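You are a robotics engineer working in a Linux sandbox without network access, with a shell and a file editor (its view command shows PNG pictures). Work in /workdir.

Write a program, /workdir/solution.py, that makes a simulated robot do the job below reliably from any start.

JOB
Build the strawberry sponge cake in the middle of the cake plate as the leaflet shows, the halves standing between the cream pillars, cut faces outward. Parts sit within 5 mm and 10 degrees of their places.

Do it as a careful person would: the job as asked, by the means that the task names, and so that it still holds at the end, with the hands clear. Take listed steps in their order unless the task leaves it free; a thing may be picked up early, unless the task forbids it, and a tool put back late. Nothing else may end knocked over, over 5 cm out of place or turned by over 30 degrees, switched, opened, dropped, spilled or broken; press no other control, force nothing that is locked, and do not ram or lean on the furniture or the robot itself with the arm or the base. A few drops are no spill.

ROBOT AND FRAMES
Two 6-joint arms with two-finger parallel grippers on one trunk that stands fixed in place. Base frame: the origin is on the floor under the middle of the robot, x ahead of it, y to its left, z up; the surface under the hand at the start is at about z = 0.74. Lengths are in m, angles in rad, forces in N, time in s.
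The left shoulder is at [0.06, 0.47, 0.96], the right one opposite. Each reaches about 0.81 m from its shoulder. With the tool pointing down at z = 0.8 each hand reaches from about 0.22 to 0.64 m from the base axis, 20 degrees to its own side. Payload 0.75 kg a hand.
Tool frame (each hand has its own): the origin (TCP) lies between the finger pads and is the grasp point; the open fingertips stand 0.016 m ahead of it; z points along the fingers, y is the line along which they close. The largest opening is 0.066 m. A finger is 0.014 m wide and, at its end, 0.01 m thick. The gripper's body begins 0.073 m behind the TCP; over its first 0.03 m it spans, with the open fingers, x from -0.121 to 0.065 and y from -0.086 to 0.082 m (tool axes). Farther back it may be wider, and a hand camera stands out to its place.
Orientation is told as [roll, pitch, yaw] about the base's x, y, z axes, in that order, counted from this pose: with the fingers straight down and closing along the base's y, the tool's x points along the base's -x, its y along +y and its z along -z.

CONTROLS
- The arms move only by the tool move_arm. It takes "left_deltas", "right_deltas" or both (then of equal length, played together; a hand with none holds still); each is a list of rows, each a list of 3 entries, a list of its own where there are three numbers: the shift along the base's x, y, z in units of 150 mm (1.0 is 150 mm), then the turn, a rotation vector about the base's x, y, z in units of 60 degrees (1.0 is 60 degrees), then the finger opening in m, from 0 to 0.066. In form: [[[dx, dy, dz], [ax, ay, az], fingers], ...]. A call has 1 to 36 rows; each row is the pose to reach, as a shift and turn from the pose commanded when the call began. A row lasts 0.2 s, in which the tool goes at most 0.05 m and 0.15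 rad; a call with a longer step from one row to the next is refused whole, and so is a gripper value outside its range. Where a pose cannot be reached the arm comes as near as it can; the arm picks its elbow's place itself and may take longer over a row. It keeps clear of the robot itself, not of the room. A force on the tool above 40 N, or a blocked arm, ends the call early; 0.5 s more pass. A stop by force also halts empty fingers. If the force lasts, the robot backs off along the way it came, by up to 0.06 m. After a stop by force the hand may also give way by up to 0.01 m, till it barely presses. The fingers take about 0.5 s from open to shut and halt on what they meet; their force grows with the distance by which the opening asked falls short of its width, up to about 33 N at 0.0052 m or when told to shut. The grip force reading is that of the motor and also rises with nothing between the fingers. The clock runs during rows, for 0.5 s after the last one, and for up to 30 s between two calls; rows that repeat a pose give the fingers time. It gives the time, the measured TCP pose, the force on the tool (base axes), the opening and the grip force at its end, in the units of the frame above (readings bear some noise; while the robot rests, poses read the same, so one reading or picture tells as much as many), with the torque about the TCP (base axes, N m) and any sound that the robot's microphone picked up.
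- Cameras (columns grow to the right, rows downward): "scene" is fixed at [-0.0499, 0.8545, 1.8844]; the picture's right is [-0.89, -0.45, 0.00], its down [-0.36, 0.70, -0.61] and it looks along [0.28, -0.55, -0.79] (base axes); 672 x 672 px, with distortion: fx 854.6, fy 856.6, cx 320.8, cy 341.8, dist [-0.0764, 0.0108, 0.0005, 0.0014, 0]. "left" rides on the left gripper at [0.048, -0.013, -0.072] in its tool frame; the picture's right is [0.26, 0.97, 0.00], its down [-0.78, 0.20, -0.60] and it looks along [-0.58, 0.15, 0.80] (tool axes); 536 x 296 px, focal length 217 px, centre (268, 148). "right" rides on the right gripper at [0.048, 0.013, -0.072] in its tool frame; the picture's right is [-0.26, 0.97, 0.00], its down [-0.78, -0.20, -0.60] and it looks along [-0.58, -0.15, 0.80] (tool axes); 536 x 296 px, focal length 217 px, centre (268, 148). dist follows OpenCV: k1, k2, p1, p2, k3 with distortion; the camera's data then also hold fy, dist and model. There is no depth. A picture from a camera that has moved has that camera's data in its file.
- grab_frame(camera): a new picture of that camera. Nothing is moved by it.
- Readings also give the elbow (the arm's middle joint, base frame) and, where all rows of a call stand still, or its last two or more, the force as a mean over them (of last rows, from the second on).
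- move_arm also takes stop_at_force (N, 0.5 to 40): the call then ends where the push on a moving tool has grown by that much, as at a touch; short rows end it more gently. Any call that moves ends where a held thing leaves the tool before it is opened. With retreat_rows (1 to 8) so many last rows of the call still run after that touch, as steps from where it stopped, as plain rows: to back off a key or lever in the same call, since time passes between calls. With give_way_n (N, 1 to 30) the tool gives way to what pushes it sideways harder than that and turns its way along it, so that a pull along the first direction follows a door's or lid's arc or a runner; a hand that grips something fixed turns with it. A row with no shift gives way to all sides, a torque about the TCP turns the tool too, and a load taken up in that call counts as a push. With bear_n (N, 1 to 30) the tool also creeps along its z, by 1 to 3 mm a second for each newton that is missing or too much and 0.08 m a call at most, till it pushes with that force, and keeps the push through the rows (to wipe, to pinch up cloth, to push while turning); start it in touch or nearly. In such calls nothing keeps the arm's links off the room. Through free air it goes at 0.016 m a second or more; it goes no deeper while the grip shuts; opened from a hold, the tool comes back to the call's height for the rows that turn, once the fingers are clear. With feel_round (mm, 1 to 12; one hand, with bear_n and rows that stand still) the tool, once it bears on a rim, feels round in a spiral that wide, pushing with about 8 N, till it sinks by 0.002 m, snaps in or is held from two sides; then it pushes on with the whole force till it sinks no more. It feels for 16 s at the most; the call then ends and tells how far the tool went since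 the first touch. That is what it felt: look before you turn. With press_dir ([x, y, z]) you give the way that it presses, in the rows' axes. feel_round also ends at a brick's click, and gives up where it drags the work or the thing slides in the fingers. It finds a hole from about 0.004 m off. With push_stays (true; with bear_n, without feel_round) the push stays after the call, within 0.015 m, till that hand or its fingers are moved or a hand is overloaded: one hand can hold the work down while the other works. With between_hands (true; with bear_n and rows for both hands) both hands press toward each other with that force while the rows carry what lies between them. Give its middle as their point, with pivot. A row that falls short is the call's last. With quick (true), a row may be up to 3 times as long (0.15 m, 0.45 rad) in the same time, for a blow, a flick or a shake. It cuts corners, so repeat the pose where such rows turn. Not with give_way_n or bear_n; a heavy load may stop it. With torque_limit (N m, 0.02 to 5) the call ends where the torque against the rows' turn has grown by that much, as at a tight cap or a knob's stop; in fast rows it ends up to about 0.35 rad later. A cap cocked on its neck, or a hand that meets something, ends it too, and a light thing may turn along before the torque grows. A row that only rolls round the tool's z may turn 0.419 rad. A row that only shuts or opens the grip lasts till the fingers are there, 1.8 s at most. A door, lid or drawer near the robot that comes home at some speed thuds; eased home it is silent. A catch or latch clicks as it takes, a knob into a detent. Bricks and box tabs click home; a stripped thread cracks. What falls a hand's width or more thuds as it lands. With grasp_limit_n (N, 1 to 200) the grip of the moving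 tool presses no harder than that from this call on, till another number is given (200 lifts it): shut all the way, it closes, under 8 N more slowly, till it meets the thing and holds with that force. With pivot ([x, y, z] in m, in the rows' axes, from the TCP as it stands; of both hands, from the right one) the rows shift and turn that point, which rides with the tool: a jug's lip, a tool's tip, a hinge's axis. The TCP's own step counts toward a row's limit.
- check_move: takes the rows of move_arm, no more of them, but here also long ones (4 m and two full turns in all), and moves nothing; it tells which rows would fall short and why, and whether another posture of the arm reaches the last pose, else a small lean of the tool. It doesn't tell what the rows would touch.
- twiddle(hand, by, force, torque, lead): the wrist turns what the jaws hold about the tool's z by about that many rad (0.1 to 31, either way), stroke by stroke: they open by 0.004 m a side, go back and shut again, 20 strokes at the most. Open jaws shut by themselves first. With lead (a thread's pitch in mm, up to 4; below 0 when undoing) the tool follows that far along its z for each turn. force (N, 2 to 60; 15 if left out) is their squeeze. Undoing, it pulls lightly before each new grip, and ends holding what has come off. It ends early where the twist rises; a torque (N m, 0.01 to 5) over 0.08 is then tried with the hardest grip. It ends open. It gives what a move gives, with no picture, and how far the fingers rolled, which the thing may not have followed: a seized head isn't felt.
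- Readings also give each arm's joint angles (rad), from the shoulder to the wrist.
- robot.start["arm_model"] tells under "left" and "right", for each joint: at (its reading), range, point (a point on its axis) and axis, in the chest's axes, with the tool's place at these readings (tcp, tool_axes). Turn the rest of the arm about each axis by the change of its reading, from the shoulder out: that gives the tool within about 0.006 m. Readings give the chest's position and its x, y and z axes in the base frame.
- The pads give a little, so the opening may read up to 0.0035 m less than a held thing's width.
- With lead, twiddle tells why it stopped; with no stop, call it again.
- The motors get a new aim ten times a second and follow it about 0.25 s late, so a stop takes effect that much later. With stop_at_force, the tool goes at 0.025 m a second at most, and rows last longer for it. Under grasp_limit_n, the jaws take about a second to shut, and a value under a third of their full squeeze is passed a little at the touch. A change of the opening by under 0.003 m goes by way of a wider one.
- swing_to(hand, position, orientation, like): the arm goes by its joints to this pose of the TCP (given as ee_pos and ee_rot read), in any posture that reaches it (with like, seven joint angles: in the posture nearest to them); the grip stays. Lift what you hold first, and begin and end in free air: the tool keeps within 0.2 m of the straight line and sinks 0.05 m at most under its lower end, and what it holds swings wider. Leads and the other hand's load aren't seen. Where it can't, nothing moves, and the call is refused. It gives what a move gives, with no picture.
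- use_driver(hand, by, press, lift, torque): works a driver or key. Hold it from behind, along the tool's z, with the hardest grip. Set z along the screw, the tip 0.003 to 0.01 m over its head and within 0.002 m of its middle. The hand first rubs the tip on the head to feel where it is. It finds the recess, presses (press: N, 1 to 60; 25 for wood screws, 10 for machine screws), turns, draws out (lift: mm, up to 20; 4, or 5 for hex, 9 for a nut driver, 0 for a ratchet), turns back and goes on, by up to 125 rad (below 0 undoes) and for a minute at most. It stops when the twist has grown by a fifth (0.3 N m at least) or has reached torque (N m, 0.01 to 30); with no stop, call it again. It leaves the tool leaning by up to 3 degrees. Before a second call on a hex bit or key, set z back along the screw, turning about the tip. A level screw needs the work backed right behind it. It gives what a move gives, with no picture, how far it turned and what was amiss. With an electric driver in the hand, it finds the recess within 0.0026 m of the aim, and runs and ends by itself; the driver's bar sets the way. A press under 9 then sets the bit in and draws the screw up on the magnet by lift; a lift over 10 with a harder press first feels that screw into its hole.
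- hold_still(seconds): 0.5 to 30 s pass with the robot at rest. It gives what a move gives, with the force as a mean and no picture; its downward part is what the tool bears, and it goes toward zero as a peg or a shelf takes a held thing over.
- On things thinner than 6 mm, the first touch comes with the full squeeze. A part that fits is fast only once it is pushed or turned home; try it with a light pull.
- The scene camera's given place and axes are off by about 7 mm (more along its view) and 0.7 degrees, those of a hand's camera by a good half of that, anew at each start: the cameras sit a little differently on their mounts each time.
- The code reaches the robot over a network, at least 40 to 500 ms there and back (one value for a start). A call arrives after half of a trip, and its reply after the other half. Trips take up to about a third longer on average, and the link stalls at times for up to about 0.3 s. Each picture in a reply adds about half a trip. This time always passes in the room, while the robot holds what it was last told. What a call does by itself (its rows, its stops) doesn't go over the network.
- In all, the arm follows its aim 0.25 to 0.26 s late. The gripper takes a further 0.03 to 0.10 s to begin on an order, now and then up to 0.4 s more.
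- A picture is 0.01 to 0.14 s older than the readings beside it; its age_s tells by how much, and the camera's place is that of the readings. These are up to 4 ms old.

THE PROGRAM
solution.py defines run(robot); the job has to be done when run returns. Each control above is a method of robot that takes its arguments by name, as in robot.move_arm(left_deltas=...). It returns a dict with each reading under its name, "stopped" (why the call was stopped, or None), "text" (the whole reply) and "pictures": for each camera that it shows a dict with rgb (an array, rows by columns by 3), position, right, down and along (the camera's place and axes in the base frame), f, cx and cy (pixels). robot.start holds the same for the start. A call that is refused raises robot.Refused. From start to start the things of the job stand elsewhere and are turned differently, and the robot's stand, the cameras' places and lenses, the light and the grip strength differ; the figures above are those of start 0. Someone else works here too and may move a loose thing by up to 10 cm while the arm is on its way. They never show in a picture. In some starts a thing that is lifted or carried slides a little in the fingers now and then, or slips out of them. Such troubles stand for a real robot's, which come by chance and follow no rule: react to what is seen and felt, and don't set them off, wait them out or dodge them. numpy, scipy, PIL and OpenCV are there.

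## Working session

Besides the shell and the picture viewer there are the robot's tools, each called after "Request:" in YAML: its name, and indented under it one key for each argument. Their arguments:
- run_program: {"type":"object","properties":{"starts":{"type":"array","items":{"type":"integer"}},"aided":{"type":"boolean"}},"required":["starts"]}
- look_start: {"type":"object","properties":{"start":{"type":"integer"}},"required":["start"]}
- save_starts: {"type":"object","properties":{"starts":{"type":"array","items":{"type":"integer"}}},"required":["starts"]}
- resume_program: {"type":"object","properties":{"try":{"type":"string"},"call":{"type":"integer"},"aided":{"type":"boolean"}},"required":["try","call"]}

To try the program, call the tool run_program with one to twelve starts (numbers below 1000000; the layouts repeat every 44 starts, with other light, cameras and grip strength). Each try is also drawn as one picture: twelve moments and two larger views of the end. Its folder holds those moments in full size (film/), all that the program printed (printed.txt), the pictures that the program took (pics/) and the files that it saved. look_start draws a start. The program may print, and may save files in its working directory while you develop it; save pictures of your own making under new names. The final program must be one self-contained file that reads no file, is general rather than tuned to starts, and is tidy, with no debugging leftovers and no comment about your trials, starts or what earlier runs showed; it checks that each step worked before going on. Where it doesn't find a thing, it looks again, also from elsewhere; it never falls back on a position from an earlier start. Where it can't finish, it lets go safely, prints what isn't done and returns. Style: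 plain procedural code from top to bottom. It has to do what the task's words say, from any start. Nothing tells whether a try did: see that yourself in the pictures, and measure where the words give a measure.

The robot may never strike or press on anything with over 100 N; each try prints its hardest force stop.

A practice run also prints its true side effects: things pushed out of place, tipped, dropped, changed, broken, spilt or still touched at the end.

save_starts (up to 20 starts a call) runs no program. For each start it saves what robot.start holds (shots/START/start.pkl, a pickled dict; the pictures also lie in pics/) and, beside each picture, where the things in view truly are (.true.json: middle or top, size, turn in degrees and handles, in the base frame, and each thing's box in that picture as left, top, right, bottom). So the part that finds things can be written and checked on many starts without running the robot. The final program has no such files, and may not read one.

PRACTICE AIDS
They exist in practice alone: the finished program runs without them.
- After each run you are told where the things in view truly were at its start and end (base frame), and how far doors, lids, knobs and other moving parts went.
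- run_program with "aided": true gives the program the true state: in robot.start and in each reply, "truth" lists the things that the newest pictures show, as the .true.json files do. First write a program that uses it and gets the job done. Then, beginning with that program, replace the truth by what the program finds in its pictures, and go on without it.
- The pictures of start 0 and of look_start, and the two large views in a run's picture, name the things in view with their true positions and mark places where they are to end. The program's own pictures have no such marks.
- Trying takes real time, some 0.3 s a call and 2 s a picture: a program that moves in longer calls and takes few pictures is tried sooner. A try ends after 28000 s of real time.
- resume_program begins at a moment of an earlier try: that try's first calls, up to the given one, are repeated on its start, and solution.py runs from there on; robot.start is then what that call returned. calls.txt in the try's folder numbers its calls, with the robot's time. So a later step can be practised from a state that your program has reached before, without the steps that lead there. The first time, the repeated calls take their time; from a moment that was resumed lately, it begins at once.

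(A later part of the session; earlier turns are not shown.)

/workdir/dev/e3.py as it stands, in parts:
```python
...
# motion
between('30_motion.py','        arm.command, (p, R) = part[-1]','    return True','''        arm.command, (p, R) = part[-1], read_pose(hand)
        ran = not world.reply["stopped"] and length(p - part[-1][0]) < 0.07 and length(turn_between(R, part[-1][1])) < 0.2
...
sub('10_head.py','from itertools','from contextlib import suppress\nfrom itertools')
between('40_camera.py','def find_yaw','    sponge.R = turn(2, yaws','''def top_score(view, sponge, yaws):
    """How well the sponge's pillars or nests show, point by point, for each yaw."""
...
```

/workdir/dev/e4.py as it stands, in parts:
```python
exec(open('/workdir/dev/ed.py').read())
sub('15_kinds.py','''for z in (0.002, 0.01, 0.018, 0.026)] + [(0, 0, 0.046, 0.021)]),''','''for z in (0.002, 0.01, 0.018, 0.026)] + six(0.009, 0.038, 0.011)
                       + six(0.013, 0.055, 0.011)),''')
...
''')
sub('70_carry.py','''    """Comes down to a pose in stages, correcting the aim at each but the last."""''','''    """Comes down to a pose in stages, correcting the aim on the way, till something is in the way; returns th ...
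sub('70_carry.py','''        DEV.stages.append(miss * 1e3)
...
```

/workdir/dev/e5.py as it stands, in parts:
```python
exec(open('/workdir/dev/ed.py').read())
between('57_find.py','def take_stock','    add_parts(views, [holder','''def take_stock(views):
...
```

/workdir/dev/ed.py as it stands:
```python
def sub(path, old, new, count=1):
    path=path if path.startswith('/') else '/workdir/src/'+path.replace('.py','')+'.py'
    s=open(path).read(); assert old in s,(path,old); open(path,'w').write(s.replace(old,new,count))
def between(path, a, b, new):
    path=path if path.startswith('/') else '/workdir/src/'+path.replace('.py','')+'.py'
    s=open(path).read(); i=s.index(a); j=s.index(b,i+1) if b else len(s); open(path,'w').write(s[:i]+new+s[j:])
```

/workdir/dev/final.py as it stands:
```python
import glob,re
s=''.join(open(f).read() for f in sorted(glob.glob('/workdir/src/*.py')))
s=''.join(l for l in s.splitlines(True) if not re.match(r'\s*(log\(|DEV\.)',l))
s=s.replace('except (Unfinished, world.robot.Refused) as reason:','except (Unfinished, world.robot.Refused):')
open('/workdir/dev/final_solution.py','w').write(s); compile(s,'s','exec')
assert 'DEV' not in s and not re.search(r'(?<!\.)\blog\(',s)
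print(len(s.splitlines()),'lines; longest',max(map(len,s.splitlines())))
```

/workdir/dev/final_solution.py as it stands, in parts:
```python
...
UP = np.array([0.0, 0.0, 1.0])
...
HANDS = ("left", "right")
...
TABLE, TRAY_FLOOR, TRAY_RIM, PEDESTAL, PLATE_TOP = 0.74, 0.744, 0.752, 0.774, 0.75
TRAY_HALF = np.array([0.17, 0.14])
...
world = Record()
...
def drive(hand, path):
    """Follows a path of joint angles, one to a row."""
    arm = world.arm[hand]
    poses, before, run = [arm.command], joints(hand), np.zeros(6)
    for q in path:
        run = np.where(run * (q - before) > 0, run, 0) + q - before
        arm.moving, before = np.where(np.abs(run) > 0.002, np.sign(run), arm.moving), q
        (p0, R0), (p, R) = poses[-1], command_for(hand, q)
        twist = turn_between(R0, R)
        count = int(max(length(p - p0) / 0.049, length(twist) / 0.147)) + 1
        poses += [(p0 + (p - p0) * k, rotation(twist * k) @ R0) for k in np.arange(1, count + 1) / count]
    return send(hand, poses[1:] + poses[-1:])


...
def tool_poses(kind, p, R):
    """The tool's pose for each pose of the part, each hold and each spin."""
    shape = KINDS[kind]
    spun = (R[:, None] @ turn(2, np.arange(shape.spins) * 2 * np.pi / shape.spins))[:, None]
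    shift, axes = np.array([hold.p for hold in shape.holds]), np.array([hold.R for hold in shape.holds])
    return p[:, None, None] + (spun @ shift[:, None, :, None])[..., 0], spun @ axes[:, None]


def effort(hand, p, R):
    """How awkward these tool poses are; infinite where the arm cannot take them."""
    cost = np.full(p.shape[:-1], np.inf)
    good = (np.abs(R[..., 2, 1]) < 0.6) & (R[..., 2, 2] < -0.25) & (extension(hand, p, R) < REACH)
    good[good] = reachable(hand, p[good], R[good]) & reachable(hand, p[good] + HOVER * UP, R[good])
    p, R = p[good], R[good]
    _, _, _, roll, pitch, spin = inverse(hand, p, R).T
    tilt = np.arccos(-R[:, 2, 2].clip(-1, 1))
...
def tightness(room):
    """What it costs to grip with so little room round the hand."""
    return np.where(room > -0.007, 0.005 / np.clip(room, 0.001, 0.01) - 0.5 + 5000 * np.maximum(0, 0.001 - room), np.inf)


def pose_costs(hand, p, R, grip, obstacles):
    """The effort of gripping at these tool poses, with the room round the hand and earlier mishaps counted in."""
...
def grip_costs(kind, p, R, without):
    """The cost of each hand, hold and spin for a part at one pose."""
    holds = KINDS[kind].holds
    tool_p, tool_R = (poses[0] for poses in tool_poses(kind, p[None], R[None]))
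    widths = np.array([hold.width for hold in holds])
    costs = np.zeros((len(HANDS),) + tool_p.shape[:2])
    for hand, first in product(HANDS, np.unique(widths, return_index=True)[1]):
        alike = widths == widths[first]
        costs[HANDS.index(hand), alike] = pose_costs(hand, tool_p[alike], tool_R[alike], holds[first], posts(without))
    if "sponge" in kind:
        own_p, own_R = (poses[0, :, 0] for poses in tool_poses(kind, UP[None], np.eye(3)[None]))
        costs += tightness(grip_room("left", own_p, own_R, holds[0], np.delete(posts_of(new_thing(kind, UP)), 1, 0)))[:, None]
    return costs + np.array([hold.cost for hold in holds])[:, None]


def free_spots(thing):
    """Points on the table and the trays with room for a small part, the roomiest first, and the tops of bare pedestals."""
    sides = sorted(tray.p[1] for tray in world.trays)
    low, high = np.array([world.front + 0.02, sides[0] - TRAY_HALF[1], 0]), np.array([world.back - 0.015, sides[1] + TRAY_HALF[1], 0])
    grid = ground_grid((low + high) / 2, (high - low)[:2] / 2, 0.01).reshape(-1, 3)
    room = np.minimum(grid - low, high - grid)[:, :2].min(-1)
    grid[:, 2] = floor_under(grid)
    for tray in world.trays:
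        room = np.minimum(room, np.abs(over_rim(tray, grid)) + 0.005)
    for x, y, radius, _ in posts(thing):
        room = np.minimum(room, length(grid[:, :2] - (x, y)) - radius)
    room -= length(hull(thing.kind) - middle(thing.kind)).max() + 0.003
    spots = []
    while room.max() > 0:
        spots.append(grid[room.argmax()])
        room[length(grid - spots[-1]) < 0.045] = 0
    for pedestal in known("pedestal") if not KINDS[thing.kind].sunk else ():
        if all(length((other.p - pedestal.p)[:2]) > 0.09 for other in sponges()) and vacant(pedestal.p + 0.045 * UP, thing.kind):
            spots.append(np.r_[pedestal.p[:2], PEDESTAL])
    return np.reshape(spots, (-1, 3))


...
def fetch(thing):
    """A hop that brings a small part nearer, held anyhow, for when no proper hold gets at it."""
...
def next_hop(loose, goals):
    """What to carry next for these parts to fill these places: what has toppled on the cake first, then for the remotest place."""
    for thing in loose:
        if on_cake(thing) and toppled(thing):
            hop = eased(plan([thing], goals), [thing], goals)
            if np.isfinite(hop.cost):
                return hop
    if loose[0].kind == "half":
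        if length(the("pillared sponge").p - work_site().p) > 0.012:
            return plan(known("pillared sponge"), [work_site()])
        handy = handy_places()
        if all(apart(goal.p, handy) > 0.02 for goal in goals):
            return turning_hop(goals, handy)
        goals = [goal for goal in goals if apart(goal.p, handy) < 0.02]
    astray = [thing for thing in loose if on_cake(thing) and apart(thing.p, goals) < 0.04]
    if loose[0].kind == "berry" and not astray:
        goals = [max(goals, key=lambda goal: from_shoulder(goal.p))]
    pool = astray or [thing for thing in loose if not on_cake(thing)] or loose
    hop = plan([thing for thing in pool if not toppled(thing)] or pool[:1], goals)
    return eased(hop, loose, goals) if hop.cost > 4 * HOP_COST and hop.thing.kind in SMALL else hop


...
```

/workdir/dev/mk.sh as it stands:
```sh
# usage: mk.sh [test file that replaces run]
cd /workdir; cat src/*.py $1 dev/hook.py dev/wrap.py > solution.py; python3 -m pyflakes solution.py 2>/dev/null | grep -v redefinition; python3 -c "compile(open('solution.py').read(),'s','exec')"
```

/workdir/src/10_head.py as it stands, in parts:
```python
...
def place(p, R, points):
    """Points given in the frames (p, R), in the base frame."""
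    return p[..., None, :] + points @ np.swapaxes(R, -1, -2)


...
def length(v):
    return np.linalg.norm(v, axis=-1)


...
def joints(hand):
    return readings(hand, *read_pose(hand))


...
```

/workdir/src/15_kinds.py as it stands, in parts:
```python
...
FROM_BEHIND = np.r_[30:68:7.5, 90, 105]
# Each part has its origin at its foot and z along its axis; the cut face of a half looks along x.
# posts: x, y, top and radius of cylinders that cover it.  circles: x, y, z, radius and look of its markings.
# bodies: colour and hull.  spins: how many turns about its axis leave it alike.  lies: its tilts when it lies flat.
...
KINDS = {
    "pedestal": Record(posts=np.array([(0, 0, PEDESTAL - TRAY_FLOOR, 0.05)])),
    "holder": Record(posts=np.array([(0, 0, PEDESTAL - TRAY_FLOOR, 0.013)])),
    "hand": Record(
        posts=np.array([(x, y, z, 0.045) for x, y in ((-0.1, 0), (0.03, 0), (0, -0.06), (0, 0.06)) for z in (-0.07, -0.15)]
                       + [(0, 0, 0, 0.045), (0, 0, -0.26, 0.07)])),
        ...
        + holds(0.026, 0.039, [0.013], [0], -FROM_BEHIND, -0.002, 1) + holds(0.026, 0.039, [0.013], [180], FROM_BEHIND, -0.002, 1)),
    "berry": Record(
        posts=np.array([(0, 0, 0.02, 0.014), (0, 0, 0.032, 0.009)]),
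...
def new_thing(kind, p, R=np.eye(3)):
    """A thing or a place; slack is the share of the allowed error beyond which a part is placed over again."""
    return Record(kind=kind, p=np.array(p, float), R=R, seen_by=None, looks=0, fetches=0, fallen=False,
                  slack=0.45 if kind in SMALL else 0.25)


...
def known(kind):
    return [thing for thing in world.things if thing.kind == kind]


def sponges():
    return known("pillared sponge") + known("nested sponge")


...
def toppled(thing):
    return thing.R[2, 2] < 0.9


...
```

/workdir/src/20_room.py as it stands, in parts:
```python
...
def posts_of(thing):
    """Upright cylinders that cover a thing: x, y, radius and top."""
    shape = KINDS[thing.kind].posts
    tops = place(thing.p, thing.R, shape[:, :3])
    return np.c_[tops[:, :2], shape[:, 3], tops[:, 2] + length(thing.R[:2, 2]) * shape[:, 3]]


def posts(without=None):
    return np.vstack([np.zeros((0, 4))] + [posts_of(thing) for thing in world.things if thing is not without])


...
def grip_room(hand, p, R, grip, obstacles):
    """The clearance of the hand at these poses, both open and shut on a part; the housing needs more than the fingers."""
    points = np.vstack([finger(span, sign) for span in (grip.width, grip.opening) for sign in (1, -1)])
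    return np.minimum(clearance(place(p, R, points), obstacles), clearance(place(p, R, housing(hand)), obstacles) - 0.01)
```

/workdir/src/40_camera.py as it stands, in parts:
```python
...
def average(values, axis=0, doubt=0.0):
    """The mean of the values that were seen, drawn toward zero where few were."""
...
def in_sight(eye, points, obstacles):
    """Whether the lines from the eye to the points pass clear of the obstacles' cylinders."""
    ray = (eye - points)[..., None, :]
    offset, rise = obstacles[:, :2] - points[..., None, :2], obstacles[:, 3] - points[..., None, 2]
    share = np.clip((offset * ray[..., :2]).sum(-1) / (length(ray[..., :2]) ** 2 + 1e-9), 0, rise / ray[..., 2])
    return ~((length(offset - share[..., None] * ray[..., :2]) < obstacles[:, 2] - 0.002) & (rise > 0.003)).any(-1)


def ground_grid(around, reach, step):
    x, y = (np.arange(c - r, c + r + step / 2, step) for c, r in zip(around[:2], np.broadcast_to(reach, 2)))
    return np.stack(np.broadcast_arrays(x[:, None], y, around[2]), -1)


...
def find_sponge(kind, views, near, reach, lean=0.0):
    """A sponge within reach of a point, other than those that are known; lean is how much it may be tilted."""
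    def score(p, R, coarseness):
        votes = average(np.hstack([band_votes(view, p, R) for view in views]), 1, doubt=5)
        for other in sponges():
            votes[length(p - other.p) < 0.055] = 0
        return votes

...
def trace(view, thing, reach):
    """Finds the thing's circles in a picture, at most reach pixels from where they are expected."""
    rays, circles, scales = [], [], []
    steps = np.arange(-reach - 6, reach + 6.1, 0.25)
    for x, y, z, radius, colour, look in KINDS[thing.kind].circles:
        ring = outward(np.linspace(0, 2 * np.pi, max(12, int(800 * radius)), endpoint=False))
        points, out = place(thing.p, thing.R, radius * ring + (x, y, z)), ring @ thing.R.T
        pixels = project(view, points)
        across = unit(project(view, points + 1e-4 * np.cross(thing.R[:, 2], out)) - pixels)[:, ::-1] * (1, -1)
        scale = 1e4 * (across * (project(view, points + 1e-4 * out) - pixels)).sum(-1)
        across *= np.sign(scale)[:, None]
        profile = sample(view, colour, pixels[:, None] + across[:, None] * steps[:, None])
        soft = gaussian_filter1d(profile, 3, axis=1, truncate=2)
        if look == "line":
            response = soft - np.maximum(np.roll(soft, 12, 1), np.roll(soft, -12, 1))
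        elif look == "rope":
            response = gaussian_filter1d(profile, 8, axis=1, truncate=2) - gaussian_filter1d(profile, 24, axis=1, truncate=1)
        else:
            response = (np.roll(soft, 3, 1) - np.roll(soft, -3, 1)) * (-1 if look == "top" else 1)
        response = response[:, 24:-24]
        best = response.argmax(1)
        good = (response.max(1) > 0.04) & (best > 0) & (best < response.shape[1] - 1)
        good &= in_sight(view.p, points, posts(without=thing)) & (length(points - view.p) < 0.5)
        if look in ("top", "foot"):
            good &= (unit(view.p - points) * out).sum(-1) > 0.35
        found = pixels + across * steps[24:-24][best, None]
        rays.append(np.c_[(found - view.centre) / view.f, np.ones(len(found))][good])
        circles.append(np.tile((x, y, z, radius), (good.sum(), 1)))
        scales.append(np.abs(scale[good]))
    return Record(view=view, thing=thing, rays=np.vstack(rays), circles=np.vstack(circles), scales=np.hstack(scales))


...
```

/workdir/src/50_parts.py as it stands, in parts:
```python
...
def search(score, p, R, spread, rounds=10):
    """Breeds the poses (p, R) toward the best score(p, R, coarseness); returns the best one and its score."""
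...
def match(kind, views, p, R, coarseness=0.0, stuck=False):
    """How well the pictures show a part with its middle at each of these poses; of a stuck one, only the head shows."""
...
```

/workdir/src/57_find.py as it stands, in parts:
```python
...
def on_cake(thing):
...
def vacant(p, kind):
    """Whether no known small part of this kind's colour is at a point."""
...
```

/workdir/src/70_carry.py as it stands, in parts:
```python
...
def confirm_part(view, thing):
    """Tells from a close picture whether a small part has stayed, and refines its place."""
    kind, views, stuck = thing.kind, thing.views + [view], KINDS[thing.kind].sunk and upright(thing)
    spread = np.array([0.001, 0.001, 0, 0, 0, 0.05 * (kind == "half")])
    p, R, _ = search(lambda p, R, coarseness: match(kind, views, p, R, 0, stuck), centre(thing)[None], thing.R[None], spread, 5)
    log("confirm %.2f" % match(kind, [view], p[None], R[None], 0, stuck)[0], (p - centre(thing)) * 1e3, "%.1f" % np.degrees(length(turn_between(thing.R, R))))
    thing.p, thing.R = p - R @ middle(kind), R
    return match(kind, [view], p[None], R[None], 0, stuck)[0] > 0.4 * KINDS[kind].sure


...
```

```bash
cd /workdir; for n in 244 245 1243 1257 1362 1557 1616 1632; do sed -n ${n}p dev/final_solution.py; done; ls runs/020_start88/pics | head -5; ls runs/020_start88/pics | wc -l; ls runs/020_start88/film; du -sh runs; df -h /workdir | tail -1
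```

```text
        + holds(0.026, 0.039, [0.013], [0], FROM_BEHIND, -0.0105, 1) + holds(0.026, 0.039, [0.013], [180], -FROM_BEHIND, -0.0105, 1)
        + holds(0.026, 0.039, [0.013], [0], -FROM_BEHIND, -0.002, 1) + holds(0.026, 0.039, [0.013], [180], FROM_BEHIND, -0.002, 1)),
    low, high = np.array([world.front + 0.02, sides[0] - TRAY_HALF[1], 0]), np.array([world.back - 0.015, sides[1] + TRAY_HALF[1], 0])
        if all(length((other.p - pedestal.p)[:2]) > 0.09 for other in sponges()) and vacant(pedestal.p + 0.045 * UP, thing.kind):
    others = [fetch(other) for other in loose if np.isinf(hop.cost) and other.fetches < 3 and (toppled(other) or not on_cake(other))]
        return [new_thing(kind, np.r_[min(known("pedestal"), key=lambda pedestal: pedestal.p[1]).p[:2], PEDESTAL], lower_layer.R)]
        options.append((both.min() - 3 * (gaps < 0.02).sum() + 40 * gaps.min(), sixths, np.unravel_index(both.argmin(), both.shape)))
    """What to carry next for these parts to fill these places: what has toppled on the cake first, then for the remotest place."""
000_left.json
000_left.png
000_right.json
000_right.png
000_scene.json
536
00_0s.png
01_53s.png
02_95s.png
03_190s.png
04_303s.png
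05_418s.png
06_646s.png
07_865s.png
08_1078s.png
09_1335s.png
10_1559s.png
11_1910s.png
5.6G	runs
/dev/vda        252G  7.2G   75G   9% /
```

```bash
cd /workdir; cat > /tmp/e.py <<'E'
exec(open('/workdir/dev/ed.py').read())
between('15_kinds','''        + holds(0.026, 0.039, [0.013], [0], FROM_BEHIND''','''    "berry": Record(''','''        + [hold for heading, sign in ((0, 1), (180, -1)) for side, x in ((1, -0.0105), (-1, -0.002))
           for hold in holds(0.026, 0.039, [0.013], [heading], sign * side * FROM_BEHIND, x, 1)]),
''')
sub('60_plan','''    low, high = np.array([world.front + 0.02, sides[0] - TRAY_HALF[1], 0]), np.array([world.back - 0.015, sides[1] + TRAY_HALF[1], 0])
''','''    low = np.array([world.front + 0.02, sides[0] - TRAY_HALF[1], 0])
    high = np.array([world.back - 0.015, sides[1] + TRAY_HALF[1], 0])
''')
sub('60_plan','''        if all(length((other.p - pedestal.p)[:2]) > 0.09 for other in sponges()) and vacant(pedestal.p + 0.045 * UP, thing.kind):
''','''        bare = all(length((sponge.p - pedestal.p)[:2]) > 0.09 for sponge in sponges())
        if bare and vacant(pedestal.p + 0.045 * UP, thing.kind):
''')
sub('60_plan','''    others = [fetch(other) for other in loose if np.isinf(hop.cost) and other.fetches < 3 and (toppled(other) or not on_cake(other))]
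    return min([hop] + others, key=lambda option: option.cost)
''','''    if np.isfinite(hop.cost):
        return hop
    others = [fetch(other) for other in loose if other.fetches < 3 and (toppled(other) or not on_cake(other))]
    return min([hop] + others, key=lambda option: option.cost)
''')
sub('80_job','''        return [new_thing(kind, np.r_[min(known("pedestal"), key=lambda pedestal: pedestal.p[1]).p[:2], PEDESTAL], lower_layer.R)]
''','''        right_pedestal = min(known("pedestal"), key=lambda pedestal: pedestal.p[1])
        return [new_thing(kind, np.r_[right_pedestal.p[:2], PEDESTAL], lower_layer.R)]
''')
sub('80_job','''        options.append((both.min() - 3 * (gaps < 0.02).sum() + 40 * gaps.min(), sixths, np.unravel_index(both.argmin(), both.shape)))
''','''        gain = 3 * (gaps < 0.02).sum() - 40 * gaps.min()
        options.append((both.min() - gain, sixths, np.unravel_index(both.argmin(), both.shape)))
''')
sub('80_job','''"""What to carry next for these parts to fill these places: what has toppled on the cake first, then for the remotest place."""''','''"""What to carry next for these parts to fill these places; a part that has toppled on the cake comes first."""''')
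sub('30_motion','''    poses, before, run = [arm.command], joints(hand), np.zeros(6)
    for q in path:
        run = np.where(run * (q - before) > 0, run, 0) + q - before
        arm.moving, before = np.where(np.abs(run) > 0.002, np.sign(run), arm.moving), q
''','''    poses, before, stroke = [arm.command], joints(hand), np.zeros(6)
    for q in path:
        stroke = np.where(stroke * (q - before) > 0, stroke, 0) + q - before
        arm.moving, before = np.where(np.abs(stroke) > 0.002, np.sign(stroke), arm.moving), q
''')
between('40_camera','    offset, rise = obstacles','\n\ndef ground_grid','''    aside, rise = obstacles[:, :2] - points[..., None, :2], obstacles[:, 3] - points[..., None, 2]
    share = np.clip((aside * ray[..., :2]).sum(-1) / (length(ray[..., :2]) ** 2 + 1e-9), 0, rise / ray[..., 2])
    return ~((length(aside - share[..., None] * ray[..., :2]) < obstacles[:, 2] - 0.002) & (rise > 0.003)).any(-1)
''')
s=open('/workdir/src/40_camera.py').read()
s=s.replace('colour, look in KINDS','colour, style in KINDS').replace('if look ==','if style ==').replace('if look in','if style in').replace('''    def score(p, R, coarseness):
        votes = average(''','''    def score(p, R, _):
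        votes = average(''')
open('/workdir/src/40_camera.py','w').write(s)
sub('15_kinds','radius and look of its markings','radius, colour and style of its markings')
sub('70_carry','search(lambda p, R, coarseness: match(kind, views, p, R, 0, stuck)','search(lambda p, R, _: match(kind, views, p, R, 0, stuck)')
between('60_plan','    holds = KINDS[kind].holds\n    tool_p','\n\ndef free_spots','''    shape = KINDS[kind]
    tool_p, tool_R = (poses[0] for poses in tool_poses(kind, p[None], R[None]))
    widths = np.array([hold.width for hold in shape.holds])
    costs = np.zeros((len(HANDS),) + tool_p.shape[:2])
    for hand, first in product(HANDS, np.unique(widths, return_index=True)[1]):
        alike = widths == widths[first]
        costs[HANDS.index(hand), alike] = pose_costs(hand, tool_p[alike], tool_R[alike], shape.holds[first], posts(without))
    if "sponge" in kind:
        own_p, own_R = (poses[0, :, 0] for poses in tool_poses(kind, UP[None], np.eye(3)[None]))
        all_but_hub = np.delete(posts_of(new_thing(kind, UP)), 1, 0)
        costs += tightness(grip_room("left", own_p, own_R, shape.holds[0], all_but_hub))[:, None]
    return costs + np.array([hold.cost for hold in shape.holds])[:, None]
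''')
E
python3 /tmp/e.py; python3 dev/final.py; python3 dev/unused.py; python3 - <<'E'
import glob,numpy as np
def holds(d):
    g={}; exec(''.join(open(f).read() for f in sorted(glob.glob(d+'/1*.py'))),g)
    return sorted(tuple(np.round(np.r_[h.p,h.R.ravel(),h.width,h.cost],6)+0.0) for h in g['KINDS']['half'].holds)
a,b=holds('/workdir/src'),holds('/workdir/dev/old/src_019'); print(len(a),len(b),a==b)
E
timeout 200 python3 dev/simjob.py 23 | cut -c1-200; sh dev/mk.sh; cp -r src dev/old/src_024
```

```text
1826 lines; longest 128
unused top {'run'}
unused fields set()
long []
258 258 True
23 0.74 0.62 SL> SR1 hL> hR0 hL> hR1 hL> hR2 SRt hL> hR0 hL> hR2 SRt hL> hR2 NR1 bR2 bR2 bR1 bR1 bR1 bR1 pL3 52s
```

Request:
run_program:
  starts: [133,134,136,138,139,141,144,147,149,153,159,163]
  aided: true

```text
start 133: the program ran to its end; ended at 1287 s after 710 calls; force stops 0; side effects: none; picture: runs/024_start133/film.png
truly, at the start (base frame, m): cake plate middle [0.49, -0.031, 0.745], turned 12.0 degrees; pillared sponge middle [0.585, 0.265, 0.806], turned -90.0 degrees; nested sponge middle [0.579, -0.383, 0.797], turned -93.0 degrees; strawberry half middle [0.414, 0.283, 0.76], turned 14.0 degrees; strawberry half middle [0.532, 0.46, 0.756], turned 60.0 degrees; strawberry half middle [0.329, 0.316, 0.756], turned -128.0 degrees; strawberry half middle [0.461, 0.231, 0.76], turned -68.0 degrees; strawberry half middle [0.481, 0.384, 0.76], turned 71.0 degrees; strawberry half middle [0.563, 0.144, 0.76], turned -165.0 degrees; hulled strawberry middle [0.364, -0.485, 0.76], turned -139.0 degrees; hulled strawberry middle [0.378, -0.403, 0.76], turned -46.0 degrees; hulled strawberry middle [0.381, -0.337, 0.76], turned 1.0 degrees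; hulled strawberry middle [0.441, -0.472, 0.76], turned 48.0 degrees; hulled strawberry middle [0.444, -0.406, 0.76], turned 95.0 degrees; hulled strawberry middle [0.447, -0.34, 0.76], turned 142.0 degrees; flower pick middle [0.484, 0.166, 0.787], turned -90.0 degrees
truly, at the end (base frame, m): cake plate middle [0.49, -0.031, 0.745], turned 12.0 degrees; pillared sponge middle [0.491, -0.029, 0.782], turned 90.0 degrees; nested sponge middle [0.49, -0.03, 0.837], turned -90.0 degrees; hulled strawberry middle [0.463, -0.08, 0.86], turned -139.0 degrees; hulled strawberry middle [0.434, -0.03, 0.86], turned -46.0 degrees; hulled strawberry middle [0.519, -0.078, 0.86], turned -13.0 degrees; hulled strawberry middle [0.463, 0.018, 0.86], turned 48.0 degrees; hulled strawberry middle [0.519, 0.019, 0.86], turned 81.0 degrees; hulled strawberry middle [0.545, -0.031, 0.86], turned 127.0 degrees; flower pick middle [0.491, -0.03, 0.831], turned -95.0 degrees; sugar rose middle [0.49, -0.031, 0.873], turned 150.0 degrees; topping tray middle [0.504, -0.38, 0.757], turned -93.0 degrees

start 134: the program ran to its end; ended at 1513 s after 722 calls; force stops 0; side effects: none; picture: runs/024_start134/film.png
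truly, at the start (base frame, m): cake plate middle [0.487, 0.009, 0.745], turned -2.0 degrees; pillared sponge middle [0.585, 0.315, 0.806], turned -90.0 degrees; nested sponge middle [0.573, -0.268, 0.797], turned -91.0 degrees; strawberry half middle [0.348, 0.154, 0.756], turned -118.0 degrees; strawberry half middle [0.421, 0.28, 0.76], turned 139.0 degrees; strawberry half middle [0.361, 0.48, 0.756], turned -92.0 degrees; strawberry half middle [0.411, 0.406, 0.76], turned -113.0 degrees; strawberry half middle [0.488, 0.436, 0.76], turned -82.0 degrees; strawberry half middle [0.316, 0.373, 0.756], turned -146.0 degrees; hulled strawberry middle [0.372, -0.36, 0.76], turned -91.0 degrees; hulled strawberry middle [0.373, -0.294, 0.76], turned -44.0 degrees; hulled strawberry middle [0.373, -0.228, 0.76], turned 3.0 degrees; hulled strawberry middle [0.438, -0.361, 0.76], turned 50.0 degrees; hulled strawberry middle [0.439, -0.295, 0.76], turned 97.0 degrees; hulled strawberry middle [0.439, -0.229, 0.76], turned 144.0 degrees; flower pick middle [0.484, 0.216, 0.787], turned -90.0 degrees
truly, at the end (base frame, m): cake plate middle [0.487, 0.009, 0.745], turned -2.0 degrees; pillared sponge middle [0.488, 0.007, 0.782], turned 90.0 degrees; nested sponge middle [0.488, 0.008, 0.837], turned -90.0 degrees; hulled strawberry middle [0.46, 0.057, 0.86], turned -90.0 degrees; hulled strawberry middle [0.461, -0.042, 0.86], turned -44.0 degrees; hulled strawberry middle [0.515, 0.058, 0.86], turned 64.0 degrees; hulled strawberry middle [0.432, 0.007, 0.86], turned 55.0 degrees; hulled strawberry middle [0.518, -0.041, 0.86], turned 98.0 degrees; hulled strawberry middle [0.543, 0.008, 0.86], turned 114.0 degrees; flower pick middle [0.488, 0.007, 0.831],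 turned -88.0 degrees; sugar rose middle [0.489, 0.007, 0.873], turned -54.0 degrees; filling tray middle [0.51, 0.315, 0.757], turned -90.0 degrees

start 136: the program ran to its end; ended at 1624 s after 787 calls; force stops 0; side effects: none; picture: runs/024_start136/film.png
truly, at the start (base frame, m): cake plate middle [0.517, 0.064, 0.745], turned 13.0 degrees; pillared sponge middle [0.635, 0.365, 0.806], turned -90.0 degrees; nested sponge middle [0.629, -0.233, 0.797], turned -91.0 degrees; strawberry half middle [0.515, 0.337, 0.76], turned 14.0 degrees; strawberry half middle [0.493, 0.481, 0.76], turned 31.0 degrees; strawberry half middle [0.409, 0.358, 0.76], turned -167.0 degrees; strawberry half middle [0.624, 0.243, 0.76], turned 56.0 degrees; strawberry half middle [0.45, 0.269, 0.76], turned 133.0 degrees; strawberry half middle [0.367, 0.299, 0.756], turned 141.0 degrees; hulled strawberry middle [0.428, -0.326, 0.76], turned -91.0 degrees; hulled strawberry middle [0.443, -0.262, 0.76], turned -20.0 degrees; hulled strawberry middle [0.43, -0.197, 0.76], turned 3.0 degrees; hulled strawberry middle [0.494, -0.326, 0.76], turned 50.0 degrees; hulled strawberry middle [0.494, -0.26, 0.76], turned 97.0 degrees; hulled strawberry middle [0.495, -0.194, 0.76], turned 144.0 degrees; flower pick middle [0.534, 0.266, 0.787], turned -90.0 degrees
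truly, at the end (base frame, m): cake plate middle [0.517, 0.064, 0.745], turned 13.0 degrees; pillared sponge middle [0.518, 0.064, 0.782], turned 90.0 degrees; nested sponge middle [0.515, 0.064, 0.837], turned -88.0 degrees; hulled strawberry middle [0.541, 0.114, 0.86], turned -104.0 degrees; hulled strawberry middle [0.488, 0.111, 0.863], turned -73.0 degrees; hulled strawberry middle [0.458, 0.063, 0.86], turned 125.0 degrees; hulled strawberry middle [0.489, 0.015, 0.86], turned 52.0 degrees; hulled strawberry middle [0.571, 0.066, 0.86], turned 70.0 degrees; hulled strawberry middle [0.545, 0.017, 0.86], turned 118.0 degrees; sugar rose middle [0.515, 0.064, 0.873], turned -30.0 degrees

start 138: the program ran to its end; ended at 1523 s after 814 calls; force stops 0; side effects: none; picture: runs/024_start138/film.png
truly, at the start (base frame, m): cake plate middle [0.489, -0.058, 0.745], turned -2.0 degrees; pillared sponge middle [0.618, 0.251, 0.806], turned -91.0 degrees; nested sponge middle [0.622, -0.346, 0.797], turned -93.0 degrees; strawberry half middle [0.61, 0.136, 0.76], turned -98.0 degrees; strawberry half middle [0.458, 0.301, 0.76], turned -166.0 degrees; strawberry half middle [0.556, 0.135, 0.76], turned 134.0 degrees; strawberry half middle [0.452, 0.242, 0.76], turned 31.0 degrees; strawberry half middle [0.401, 0.377, 0.76], turned -132.0 degrees; strawberry half middle [0.519, 0.474, 0.756], turned 87.0 degrees; hulled strawberry middle [0.417, -0.43, 0.76], turned -93.0 degrees; hulled strawberry middle [0.434, -0.369, 0.76], turned 6.0 degrees; hulled strawberry middle [0.424, -0.298, 0.76], turned 1.0 degrees; hulled strawberry middle [0.483, -0.418, 0.76], turned -117.0 degrees; hulled strawberry middle [0.486, -0.368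, 0.76], turned 95.0 degrees; hulled strawberry middle [0.505, -0.294, 0.76], turned -123.0 degrees; flower pick middle [0.514, 0.154, 0.787], turned -91.0 degrees
truly, at the end (base frame, m): cake plate middle [0.489, -0.058, 0.745], turned -2.0 degrees; pillared sponge middle [0.491, -0.058, 0.782], turned 89.0 degrees; nested sponge middle [0.49, -0.058, 0.837], turned -91.0 degrees; strawberry half middle [0.49, -0.121, 0.796], turned -89.0 degrees; hulled strawberry middle [0.46, -0.106, 0.86], turned -93.0 degrees; hulled strawberry middle [0.516, -0.107, 0.86], turned 6.0 degrees; hulled strawberry middle [0.435, -0.056, 0.86], turned 1.0 degrees; hulled strawberry middle [0.546, -0.061, 0.86], turned -132.0 degrees; hulled strawberry middle [0.462, -0.01, 0.86], turned 110.0 degrees; hulled strawberry middle [0.519, -0.011, 0.86], turned -139.0 degrees; flower pick middle [0.49, -0.059, 0.831], turned -89.0 degrees; sugar rose middle [0.49, -0.058, 0.873], turned -102.0 degrees; topping tray middle [0.547, -0.342, 0.757], turned -93.0 degrees

start 139: the program ran to its end; ended at 1915 s after 1078 calls; force stops 0; side effects: none; picture: runs/024_start139/film.png
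truly, at the start (base frame, m): cake plate middle [0.451, -0.015, 0.745], turned 0.0 degrees; pillared sponge middle [0.573, 0.305, 0.806], turned -92.0 degrees; nested sponge middle [0.585, -0.295, 0.797], turned -90.0 degrees; strawberry half middle [0.377, 0.226, 0.76], turned 146.0 degrees; strawberry half middle [0.369, 0.431, 0.76], turned -59.0 degrees; strawberry half middle [0.518, 0.188, 0.76], turned 8.0 degrees; strawberry half middle [0.421, 0.302, 0.76], turned 23.0 degrees; strawberry half middle [0.35, 0.51, 0.756], turned -119.0 degrees; strawberry half middle [0.594, 0.033, 0.756], turned 164.0 degrees; hulled strawberry middle [0.386, -0.388, 0.76], turned -91.0 degrees; hulled strawberry middle [0.385, -0.324, 0.76], turned -43.0 degrees; hulled strawberry middle [0.385, -0.258, 0.76], turned 4.0 degrees; hulled strawberry middle [0.451, -0.39, 0.76], turned 51.0 degrees; hulled strawberry middle [0.446, -0.308, 0.76], turned -160.0 degrees; hulled strawberry middle [0.451, -0.258, 0.76], turned 145.0 degrees; flower pick middle [0.469, 0.209, 0.787], turned -92.0 degrees
truly, at the end (base frame, m): cake plate middle [0.451, -0.015, 0.745], turned 0.0 degrees; pillared sponge middle [0.45, -0.015, 0.782], turned 90.0 degrees; nested sponge middle [0.452, -0.016, 0.837], turned -90.0 degrees; strawberry half middle [0.397, -0.045, 0.796], turned -150.0 degrees; strawberry half middle [0.45, 0.047, 0.796], turned 90.0 degrees; hulled strawberry middle [0.386, -0.388, 0.76], turned -91.0 degrees; hulled strawberry middle [0.422, 0.033, 0.86], turned -58.0 degrees; hulled strawberry middle [0.479, -0.063, 0.86], turned 4.0 degrees; hulled strawberry middle [0.395, -0.016, 0.86], turned 50.0 degrees; hulled strawberry middle [0.479, 0.032, 0.86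], turned 170.0 degrees; hulled strawberry middle [0.508, -0.016, 0.86], turned 116.0 degrees; flower pick middle [0.469, 0.209, 0.787], turned -92.0 degrees; sugar rose middle [0.383, -0.429, 0.764], turned -25.0 degrees; filling tray middle [0.498, 0.308, 0.757], turned -92.0 degrees; topping tray middle [0.51, -0.295, 0.757], turned -90.0 degrees
Not done: berry, pick, rose. Reason: a berry cannot be found.

start 141: the program ran to its end; ended at 1463 s after 849 calls; force stops 0; side effects: none; picture: runs/024_start141/film.png
truly, at the start (base frame, m): cake plate middle [0.498, 0.092, 0.745], turned 1.0 degrees; pillared sponge middle [0.585, 0.365, 0.806], turned -90.0 degrees; nested sponge middle [0.572, -0.236, 0.797], turned -86.0 degrees; strawberry half middle [0.36, 0.568, 0.756], turned -48.0 degrees; strawberry half middle [0.398, 0.313, 0.76], turned 18.0 degrees; strawberry half middle [0.536, 0.545, 0.756], turned 69.0 degrees; strawberry half middle [0.316, 0.307, 0.756], turned -89.0 degrees; strawberry half middle [0.362, 0.457, 0.76], turned 168.0 degrees; strawberry half middle [0.477, 0.551, 0.756], turned 176.0 degrees; hulled strawberry middle [0.378, -0.343, 0.76], turned -86.0 degrees; hulled strawberry middle [0.374, -0.277, 0.76], turned -39.0 degrees; hulled strawberry middle [0.37, -0.211, 0.76], turned 8.0 degrees; hulled strawberry middle [0.444, -0.339, 0.76], turned 55.0 degrees; hulled strawberry middle [0.44, -0.273, 0.76], turned 102.0 degrees; hulled strawberry middle [0.436, -0.208, 0.76], turned 149.0 degrees; flower pick middle [0.484, 0.266, 0.787], turned -90.0 degrees
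truly, at the end (base frame, m): cake plate middle [0.498, 0.092, 0.745], turned 1.0 degrees; pillared sponge middle [0.498, 0.091, 0.782], turned 30.0 degrees; nested sponge middle [0.498, 0.092, 0.837], turned -90.0 degrees; strawberry half middle [0.446, 0.124, 0.796], turned 150.0 degrees; strawberry half middle [0.553, 0.122, 0.796], turned 30.0 degrees; strawberry half middle [0.498, 0.154, 0.796], turned 91.0 degrees; hulled strawberry middle [0.554, 0.091, 0.86], turned -72.0 degrees; hulled strawberry middle [0.526, 0.139, 0.86], turned -40.0 degrees; hulled strawberry middle [0.468, 0.14, 0.86], turned -111.0 degrees; hulled strawberry middle [0.524, 0.043, 0.86], turned 21.0 degrees; hulled strawberry middle [0.469, 0.044, 0.86], turned 87.0 degrees; hulled strawberry middle [0.442, 0.092, 0.86], turned 59.0 degrees; flower pick middle [0.68, -0.054, 0.748], turned 33.0 degrees; sugar rose middle [0.401, -0.167, 0.757], turned -164.0 degrees; filling tray middle [0.51, 0.365, 0.757], turned -90.0 degrees
Not done: pick, rose. Reason: the pick cannot be gripped and brought to its place.

start 144: the program ran to its end; ended at 1681 s after 794 calls; force stops 0; side effects: none; picture: runs/024_start144/film.png
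truly, at the start (base frame, m): cake plate middle [0.551, 0.045, 0.745], turned -1.0 degrees; pillared sponge middle [0.585, 0.365, 0.806], turned -90.0 degrees; nested sponge middle [0.585, -0.245, 0.797], turned -90.0 degrees; strawberry half middle [0.411, 0.573, 0.756], turned 101.0 degrees; strawberry half middle [0.334, 0.514, 0.756], turned -159.0 degrees; strawberry half middle [0.477, 0.355, 0.76], turned 36.0 degrees; strawberry half middle [0.369, 0.369, 0.76], turned -98.0 degrees; strawberry half middle [0.64, 0.24, 0.76], turned 135.0 degrees; strawberry half middle [0.424, 0.285, 0.76], turned 64.0 degrees; hulled strawberry middle [0.385, -0.34, 0.76], turned -90.0 degrees; hulled strawberry middle [0.385, -0.274, 0.76], turned -43.0 degrees; hulled strawberry middle [0.385, -0.208, 0.76], turned 4.0 degrees; hulled strawberry middle [0.451, -0.34, 0.76], turned 51.0 degrees; hulled strawberry middle [0.463, -0.275, 0.76], turned -172.0 degrees; hulled strawberry middle [0.451, -0.208, 0.76], turned 145.0 degrees; flower pick middle [0.484, 0.266, 0.787], turned -90.0 degrees
truly, at the end (base frame, m): cake plate middle [0.551, 0.045, 0.745], turned -1.0 degrees; pillared sponge middle [0.549, 0.045, 0.782], turned 89.0 degrees; nested sponge middle [0.551, 0.045, 0.837], turned -91.0 degrees; hulled strawberry middle [0.495, 0.046, 0.86], turned -135.0 degrees; hulled strawberry middle [0.581, 0.094, 0.86], turned -55.0 degrees; hulled strawberry middle [0.525, 0.095, 0.86], turned 4.0 degrees; hulled strawberry middle [0.607, 0.043, 0.86], turned 49.0 degrees; hulled strawberry middle [0.579, -0.005, 0.86], turned 157.0 degrees; hulled strawberry middle [0.523, -0.003, 0.86], turned 130.0 degrees; sugar rose middle [0.552, 0.045, 0.873], turned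 -17.0 degrees; filling tray middle [0.51, 0.365, 0.757], turned -90.0 degrees

start 147: the program ran to its end; ended at 1659 s after 957 calls; force stops 0; side effects: none; picture: runs/024_start147/film.png
truly, at the start (base frame, m): cake plate middle [0.626, 0.067, 0.745], turned 13.0 degrees; pillared sponge middle [0.671, 0.364, 0.806], turned -91.0 degrees; nested sponge middle [0.675, -0.254, 0.797], turned -91.0 degrees; strawberry half middle [0.46, 0.516, 0.756], turned -95.0 degrees; strawberry half middle [0.461, 0.437, 0.76], turned -36.0 degrees; strawberry half middle [0.491, 0.247, 0.76], turned -144.0 degrees; strawberry half middle [0.644, 0.492, 0.76], turned 93.0 degrees; strawberry half middle [0.527, 0.41, 0.76], turned 134.0 degrees; strawberry half middle [0.54, 0.343, 0.76], turned 88.0 degrees; hulled strawberry middle [0.473, -0.344, 0.76], turned -91.0 degrees; hulled strawberry middle [0.475, -0.278, 0.76], turned -44.0 degrees; hulled strawberry middle [0.476, -0.212, 0.76], turned 3.0 degrees; hulled strawberry middle [0.539, -0.346, 0.76], turned 50.0 degrees; hulled strawberry middle [0.558, -0.281, 0.76], turned -165.0 degrees; hulled strawberry middle [0.558, -0.209, 0.76], turned -103.0 degrees; flower pick middle [0.569, 0.265, 0.787], turned -91.0 degrees
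truly, at the end (base frame, m): cake plate middle [0.626, 0.067, 0.745], turned 13.0 degrees; pillared sponge middle [0.629, 0.068, 0.782], turned 90.0 degrees; nested sponge middle [0.632, 0.069, 0.837], turned -91.0 degrees; strawberry half middle [0.629, 0.13, 0.796], turned 91.0 degrees; strawberry half middle [0.573, 0.098, 0.796], turned 151.0 degrees; hulled strawberry middle [0.604, 0.119, 0.86], turned -92.0 degrees; hulled strawberry middle [0.661, 0.117, 0.86], turned -30.0 degrees; hulled strawberry middle [0.577, 0.071, 0.86], turned 63.0 degrees; hulled strawberry middle [0.659, 0.02, 0.86], turned 20.0 degrees; hulled strawberry middle [0.604, 0.021, 0.86], turned 165.0 degrees; hulled strawberry middle [0.687, 0.07, 0.86], turned -118.0 degrees; flower pick middle [0.631, 0.069, 0.831], turned -80.0 degrees; sugar rose middle [0.63, 0.069, 0.873], turned -54.0 degrees

start 149: the program ran to its end; ended at 1363 s after 774 calls; force stops 0; side effects: none; picture: runs/024_start149/film.png
truly, at the start (base frame, m): cake plate middle [0.51, -0.104, 0.745], turned -16.0 degrees; pillared sponge middle [0.623, 0.199, 0.806], turned -94.0 degrees; nested sponge middle [0.628, -0.4, 0.797], turned -91.0 degrees; strawberry half middle [0.408, 0.29, 0.76], turned -99.0 degrees; strawberry half middle [0.47, 0.286, 0.76], turned 79.0 degrees; strawberry half middle [0.459, 0.422, 0.756], turned 16.0 degrees; strawberry half middle [0.43, 0.102, 0.76], turned -129.0 degrees; strawberry half middle [0.61, 0.318, 0.76], turned 106.0 degrees; strawberry half middle [0.569, 0.394, 0.756], turned -120.0 degrees; hulled strawberry middle [0.426, -0.491, 0.76], turned -91.0 degrees; hulled strawberry middle [0.428, -0.425, 0.76], turned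 -44.0 degrees; hulled strawberry middle [0.429, -0.359, 0.76], turned 3.0 degrees; hulled strawberry middle [0.492, -0.493, 0.76], turned 50.0 degrees; hulled strawberry middle [0.494, -0.427, 0.76], turned 97.0 degrees; hulled strawberry middle [0.495, -0.361, 0.76], turned 144.0 degrees; flower pick middle [0.516, 0.107, 0.787], turned -94.0 degrees
truly, at the end (base frame, m): cake plate middle [0.51, -0.103, 0.745], turned -16.0 degrees; pillared sponge middle [0.511, -0.104, 0.782], turned 30.0 degrees; nested sponge middle [0.511, -0.105, 0.837], turned -90.0 degrees; strawberry half middle [0.457, -0.072, 0.796], turned 150.0 degrees; hulled strawberry middle [0.454, -0.104, 0.86], turned -91.0 degrees; hulled strawberry middle [0.483, -0.153, 0.86], turned -44.0 degrees; hulled strawberry middle [0.539, -0.153, 0.86], turned 3.0 degrees; hulled strawberry middle [0.566, -0.105, 0.86], turned 51.0 degrees; hulled strawberry middle [0.482, -0.057, 0.86], turned 97.0 degrees; hulled strawberry middle [0.537, -0.056, 0.86], turned 143.0 degrees; flower pick middle [0.51, -0.105, 0.831], turned -82.0 degrees; sugar rose middle [0.509, -0.104, 0.873], turned -139.0 degrees; topping tray middle [0.553, -0.399, 0.757], turned -91.0 degrees

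start 153: the program ran to its end; ended at 1416 s after 818 calls; force stops 0; side effects: none; picture: runs/024_start153/film.png
truly, at the start (base frame, m): cake plate middle [0.536, -0.024, 0.745], turned 6.0 degrees; pillared sponge middle [0.635, 0.265, 0.806], turned -90.0 degrees; nested sponge middle [0.623, -0.337, 0.797], turned -86.0 degrees; strawberry half middle [0.444, 0.442, 0.756], turned 152.0 degrees; strawberry half middle [0.459, 0.151, 0.76], turned -151.0 degrees; strawberry half middle [0.484, 0.372, 0.76], turned 27.0 degrees; strawberry half middle [0.392, 0.46, 0.756], turned -37.0 degrees; strawberry half middle [0.518, 0.206, 0.76], turned -25.0 degrees; strawberry half middle [0.655, 0.439, 0.756], turned -138.0 degrees; hulled strawberry middle [0.431, -0.448, 0.76], turned -86.0 degrees; hulled strawberry middle [0.426, -0.382, 0.76], turned -39.0 degrees; hulled strawberry middle [0.421, -0.316, 0.76], turned 8.0 degrees; hulled strawberry middle [0.497, -0.443, 0.76], turned 55.0 degrees; hulled strawberry middle [0.484, -0.358, 0.76], turned 93.0 degrees; hulled strawberry middle [0.486, -0.311, 0.76], turned 149.0 degrees; flower pick middle [0.534, 0.166, 0.787], turned -90.0 degrees
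truly, at the end (base frame, m): cake plate middle [0.536, -0.024, 0.745], turned 6.0 degrees; pillared sponge middle [0.537, -0.023, 0.782], turned 150.0 degrees; nested sponge middle [0.536, -0.022, 0.837], turned -91.0 degrees; strawberry half middle [0.486, -0.052, 0.796], turned -150.0 degrees; strawberry half middle [0.537, -0.084, 0.796], turned -89.0 degrees; hulled strawberry middle [0.509, 0.026, 0.86], turned -87.0 degrees; hulled strawberry middle [0.508, -0.07, 0.86], turned -38.0 degrees; hulled strawberry middle [0.481, -0.022, 0.86], turned 8.0 degrees; hulled strawberry middle [0.592, -0.021, 0.86], turned 11.0 degrees; hulled strawberry middle [0.564, 0.027, 0.86], turned 18.0 degrees; hulled strawberry middle [0.564, -0.071, 0.86], turned 149.0 degrees; flower pick middle [0.537, -0.021, 0.831], turned -71.0 degrees; sugar rose middle [0.536, -0.021, 0.873], turned 103.0 degrees

start 159: the program ran to its end; ended at 1127 s after 639 calls; force stops 0; side effects: none; picture: runs/024_start159/film.png
truly, at the start (base frame, m): cake plate middle [0.473, 0.024, 0.745], turned -1.0 degrees; pillared sponge middle [0.535, 0.365, 0.806], turned -90.0 degrees; nested sponge middle [0.53, -0.267, 0.797], turned -88.0 degrees; strawberry half middle [0.305, 0.345, 0.76], turned 66.0 degrees; strawberry half middle [0.326, 0.434, 0.76], turned 81.0 degrees; strawberry half middle [0.386, 0.52, 0.756], turned -107.0 degrees; strawberry half middle [0.528, 0.254, 0.76], turned -47.0 degrees; strawberry half middle [0.4, 0.419, 0.76], turned 99.0 degrees; strawberry half middle [0.597, 0.17, 0.756], turned -120.0 degrees; hulled strawberry middle [0.334, -0.369, 0.76], turned -88.0 degrees; hulled strawberry middle [0.332, -0.303, 0.76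], turned -41.0 degrees; hulled strawberry middle [0.329, -0.237, 0.76], turned 6.0 degrees; hulled strawberry middle [0.4, -0.367, 0.76], turned 53.0 degrees; hulled strawberry middle [0.398, -0.301, 0.76], turned 100.0 degrees; hulled strawberry middle [0.395, -0.235, 0.76], turned 147.0 degrees; flower pick middle [0.434, 0.266, 0.787], turned -90.0 degrees
truly, at the end (base frame, m): cake plate middle [0.473, 0.024, 0.745], turned -1.0 degrees; pillared sponge middle [0.472, 0.024, 0.782], turned 29.0 degrees; nested sponge middle [0.472, 0.025, 0.837], turned -91.0 degrees; strawberry half middle [0.472, 0.085, 0.796], turned 90.0 degrees; strawberry half middle [0.418, 0.055, 0.796], turned 148.0 degrees; hulled strawberry middle [0.444, 0.074, 0.86], turned -88.0 degrees; hulled strawberry middle [0.416, 0.027, 0.86], turned -56.0 degrees; hulled strawberry middle [0.443, -0.022, 0.86], turned 7.0 degrees; hulled strawberry middle [0.499, 0.073, 0.86], turned 24.0 degrees; hulled strawberry middle [0.499, -0.025, 0.86], turned 85.0 degrees; hulled strawberry middle [0.529, 0.024, 0.86], turned 102.0 degrees; flower pick middle [0.472, 0.025, 0.831], turned -89.0 degrees; sugar rose middle [0.471, 0.025, 0.873], turned 118.0 degrees; filling tray middle [0.46, 0.365, 0.757], turned -90.0 degrees; topping tray middle [0.455, -0.27, 0.757], turned -88.0 degrees

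start 163: the program ran to its end; ended at 1296 s after 713 calls; force stops 0; side effects: none; picture: runs/024_start163/film.png
truly, at the start (base frame, m): cake plate middle [0.509, 0.035, 0.745], turned 15.0 degrees; pillared sponge middle [0.585, 0.365, 0.806], turned -90.0 degrees; nested sponge middle [0.571, -0.282, 0.797], turned -88.0 degrees; strawberry half middle [0.328, 0.466, 0.756], turned 12.0 degrees; strawberry half middle [0.469, 0.425, 0.76], turned -87.0 degrees; strawberry half middle [0.445, 0.284, 0.76], turned -22.0 degrees; strawberry half middle [0.427, 0.558, 0.756], turned -75.0 degrees; strawberry half middle [0.423, 0.357, 0.76], turned 46.0 degrees; hulled strawberry middle [0.375, -0.383, 0.76], turned -88.0 degrees; hulled strawberry middle [0.372, -0.317, 0.76], turned -41.0 degrees; hulled strawberry middle [0.37, -0.251, 0.76], turned 6.0 degrees; hulled strawberry middle [0.44, -0.381, 0.76], turned 53.0 degrees; hulled strawberry middle [0.438, -0.315, 0.76], turned 100.0 degrees; hulled strawberry middle [0.436, -0.249, 0.76], turned 147.0 degrees; flower pick middle [0.484, 0.266, 0.787], turned -90.0 degrees; sugar rose middle [0.453, -0.166, 0.763], turned -100.0 degrees
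truly, at the end (base frame, m): cake plate middle [0.51, 0.035, 0.745], turned 15.0 degrees; pillared sponge middle [0.51, 0.035, 0.782], turned 90.0 degrees; nested sponge middle [0.511, 0.035, 0.837], turned -90.0 degrees; strawberry half middle [0.457, 0.003, 0.796], turned -150.0 degrees; strawberry half middle [0.51, -0.028, 0.796], turned -90.0 degrees; hulled strawberry middle [0.483, 0.084, 0.86], turned -103.0 degrees; hulled strawberry middle [0.457, 0.036, 0.86], turned -87.0 degrees; hulled strawberry middle [0.568, 0.036, 0.86], turned 66.0 degrees; hulled strawberry middle [0.538, 0.083, 0.86], turned 9.0 degrees; hulled strawberry middle [0.483, -0.014, 0.86], turned 100.0 degrees; hulled strawberry middle [0.541, -0.014, 0.86], turned 137.0 degrees; flower pick middle [0.512, 0.035, 0.831], turned -85.0 degrees; sugar rose middle [0.511, 0.034, 0.873], turned 73.0 degrees; filling tray middle [0.51, 0.365, 0.757], turned -90.0 degrees; topping tray middle [0.496, -0.283, 0.757], turned -88.0 degrees
```

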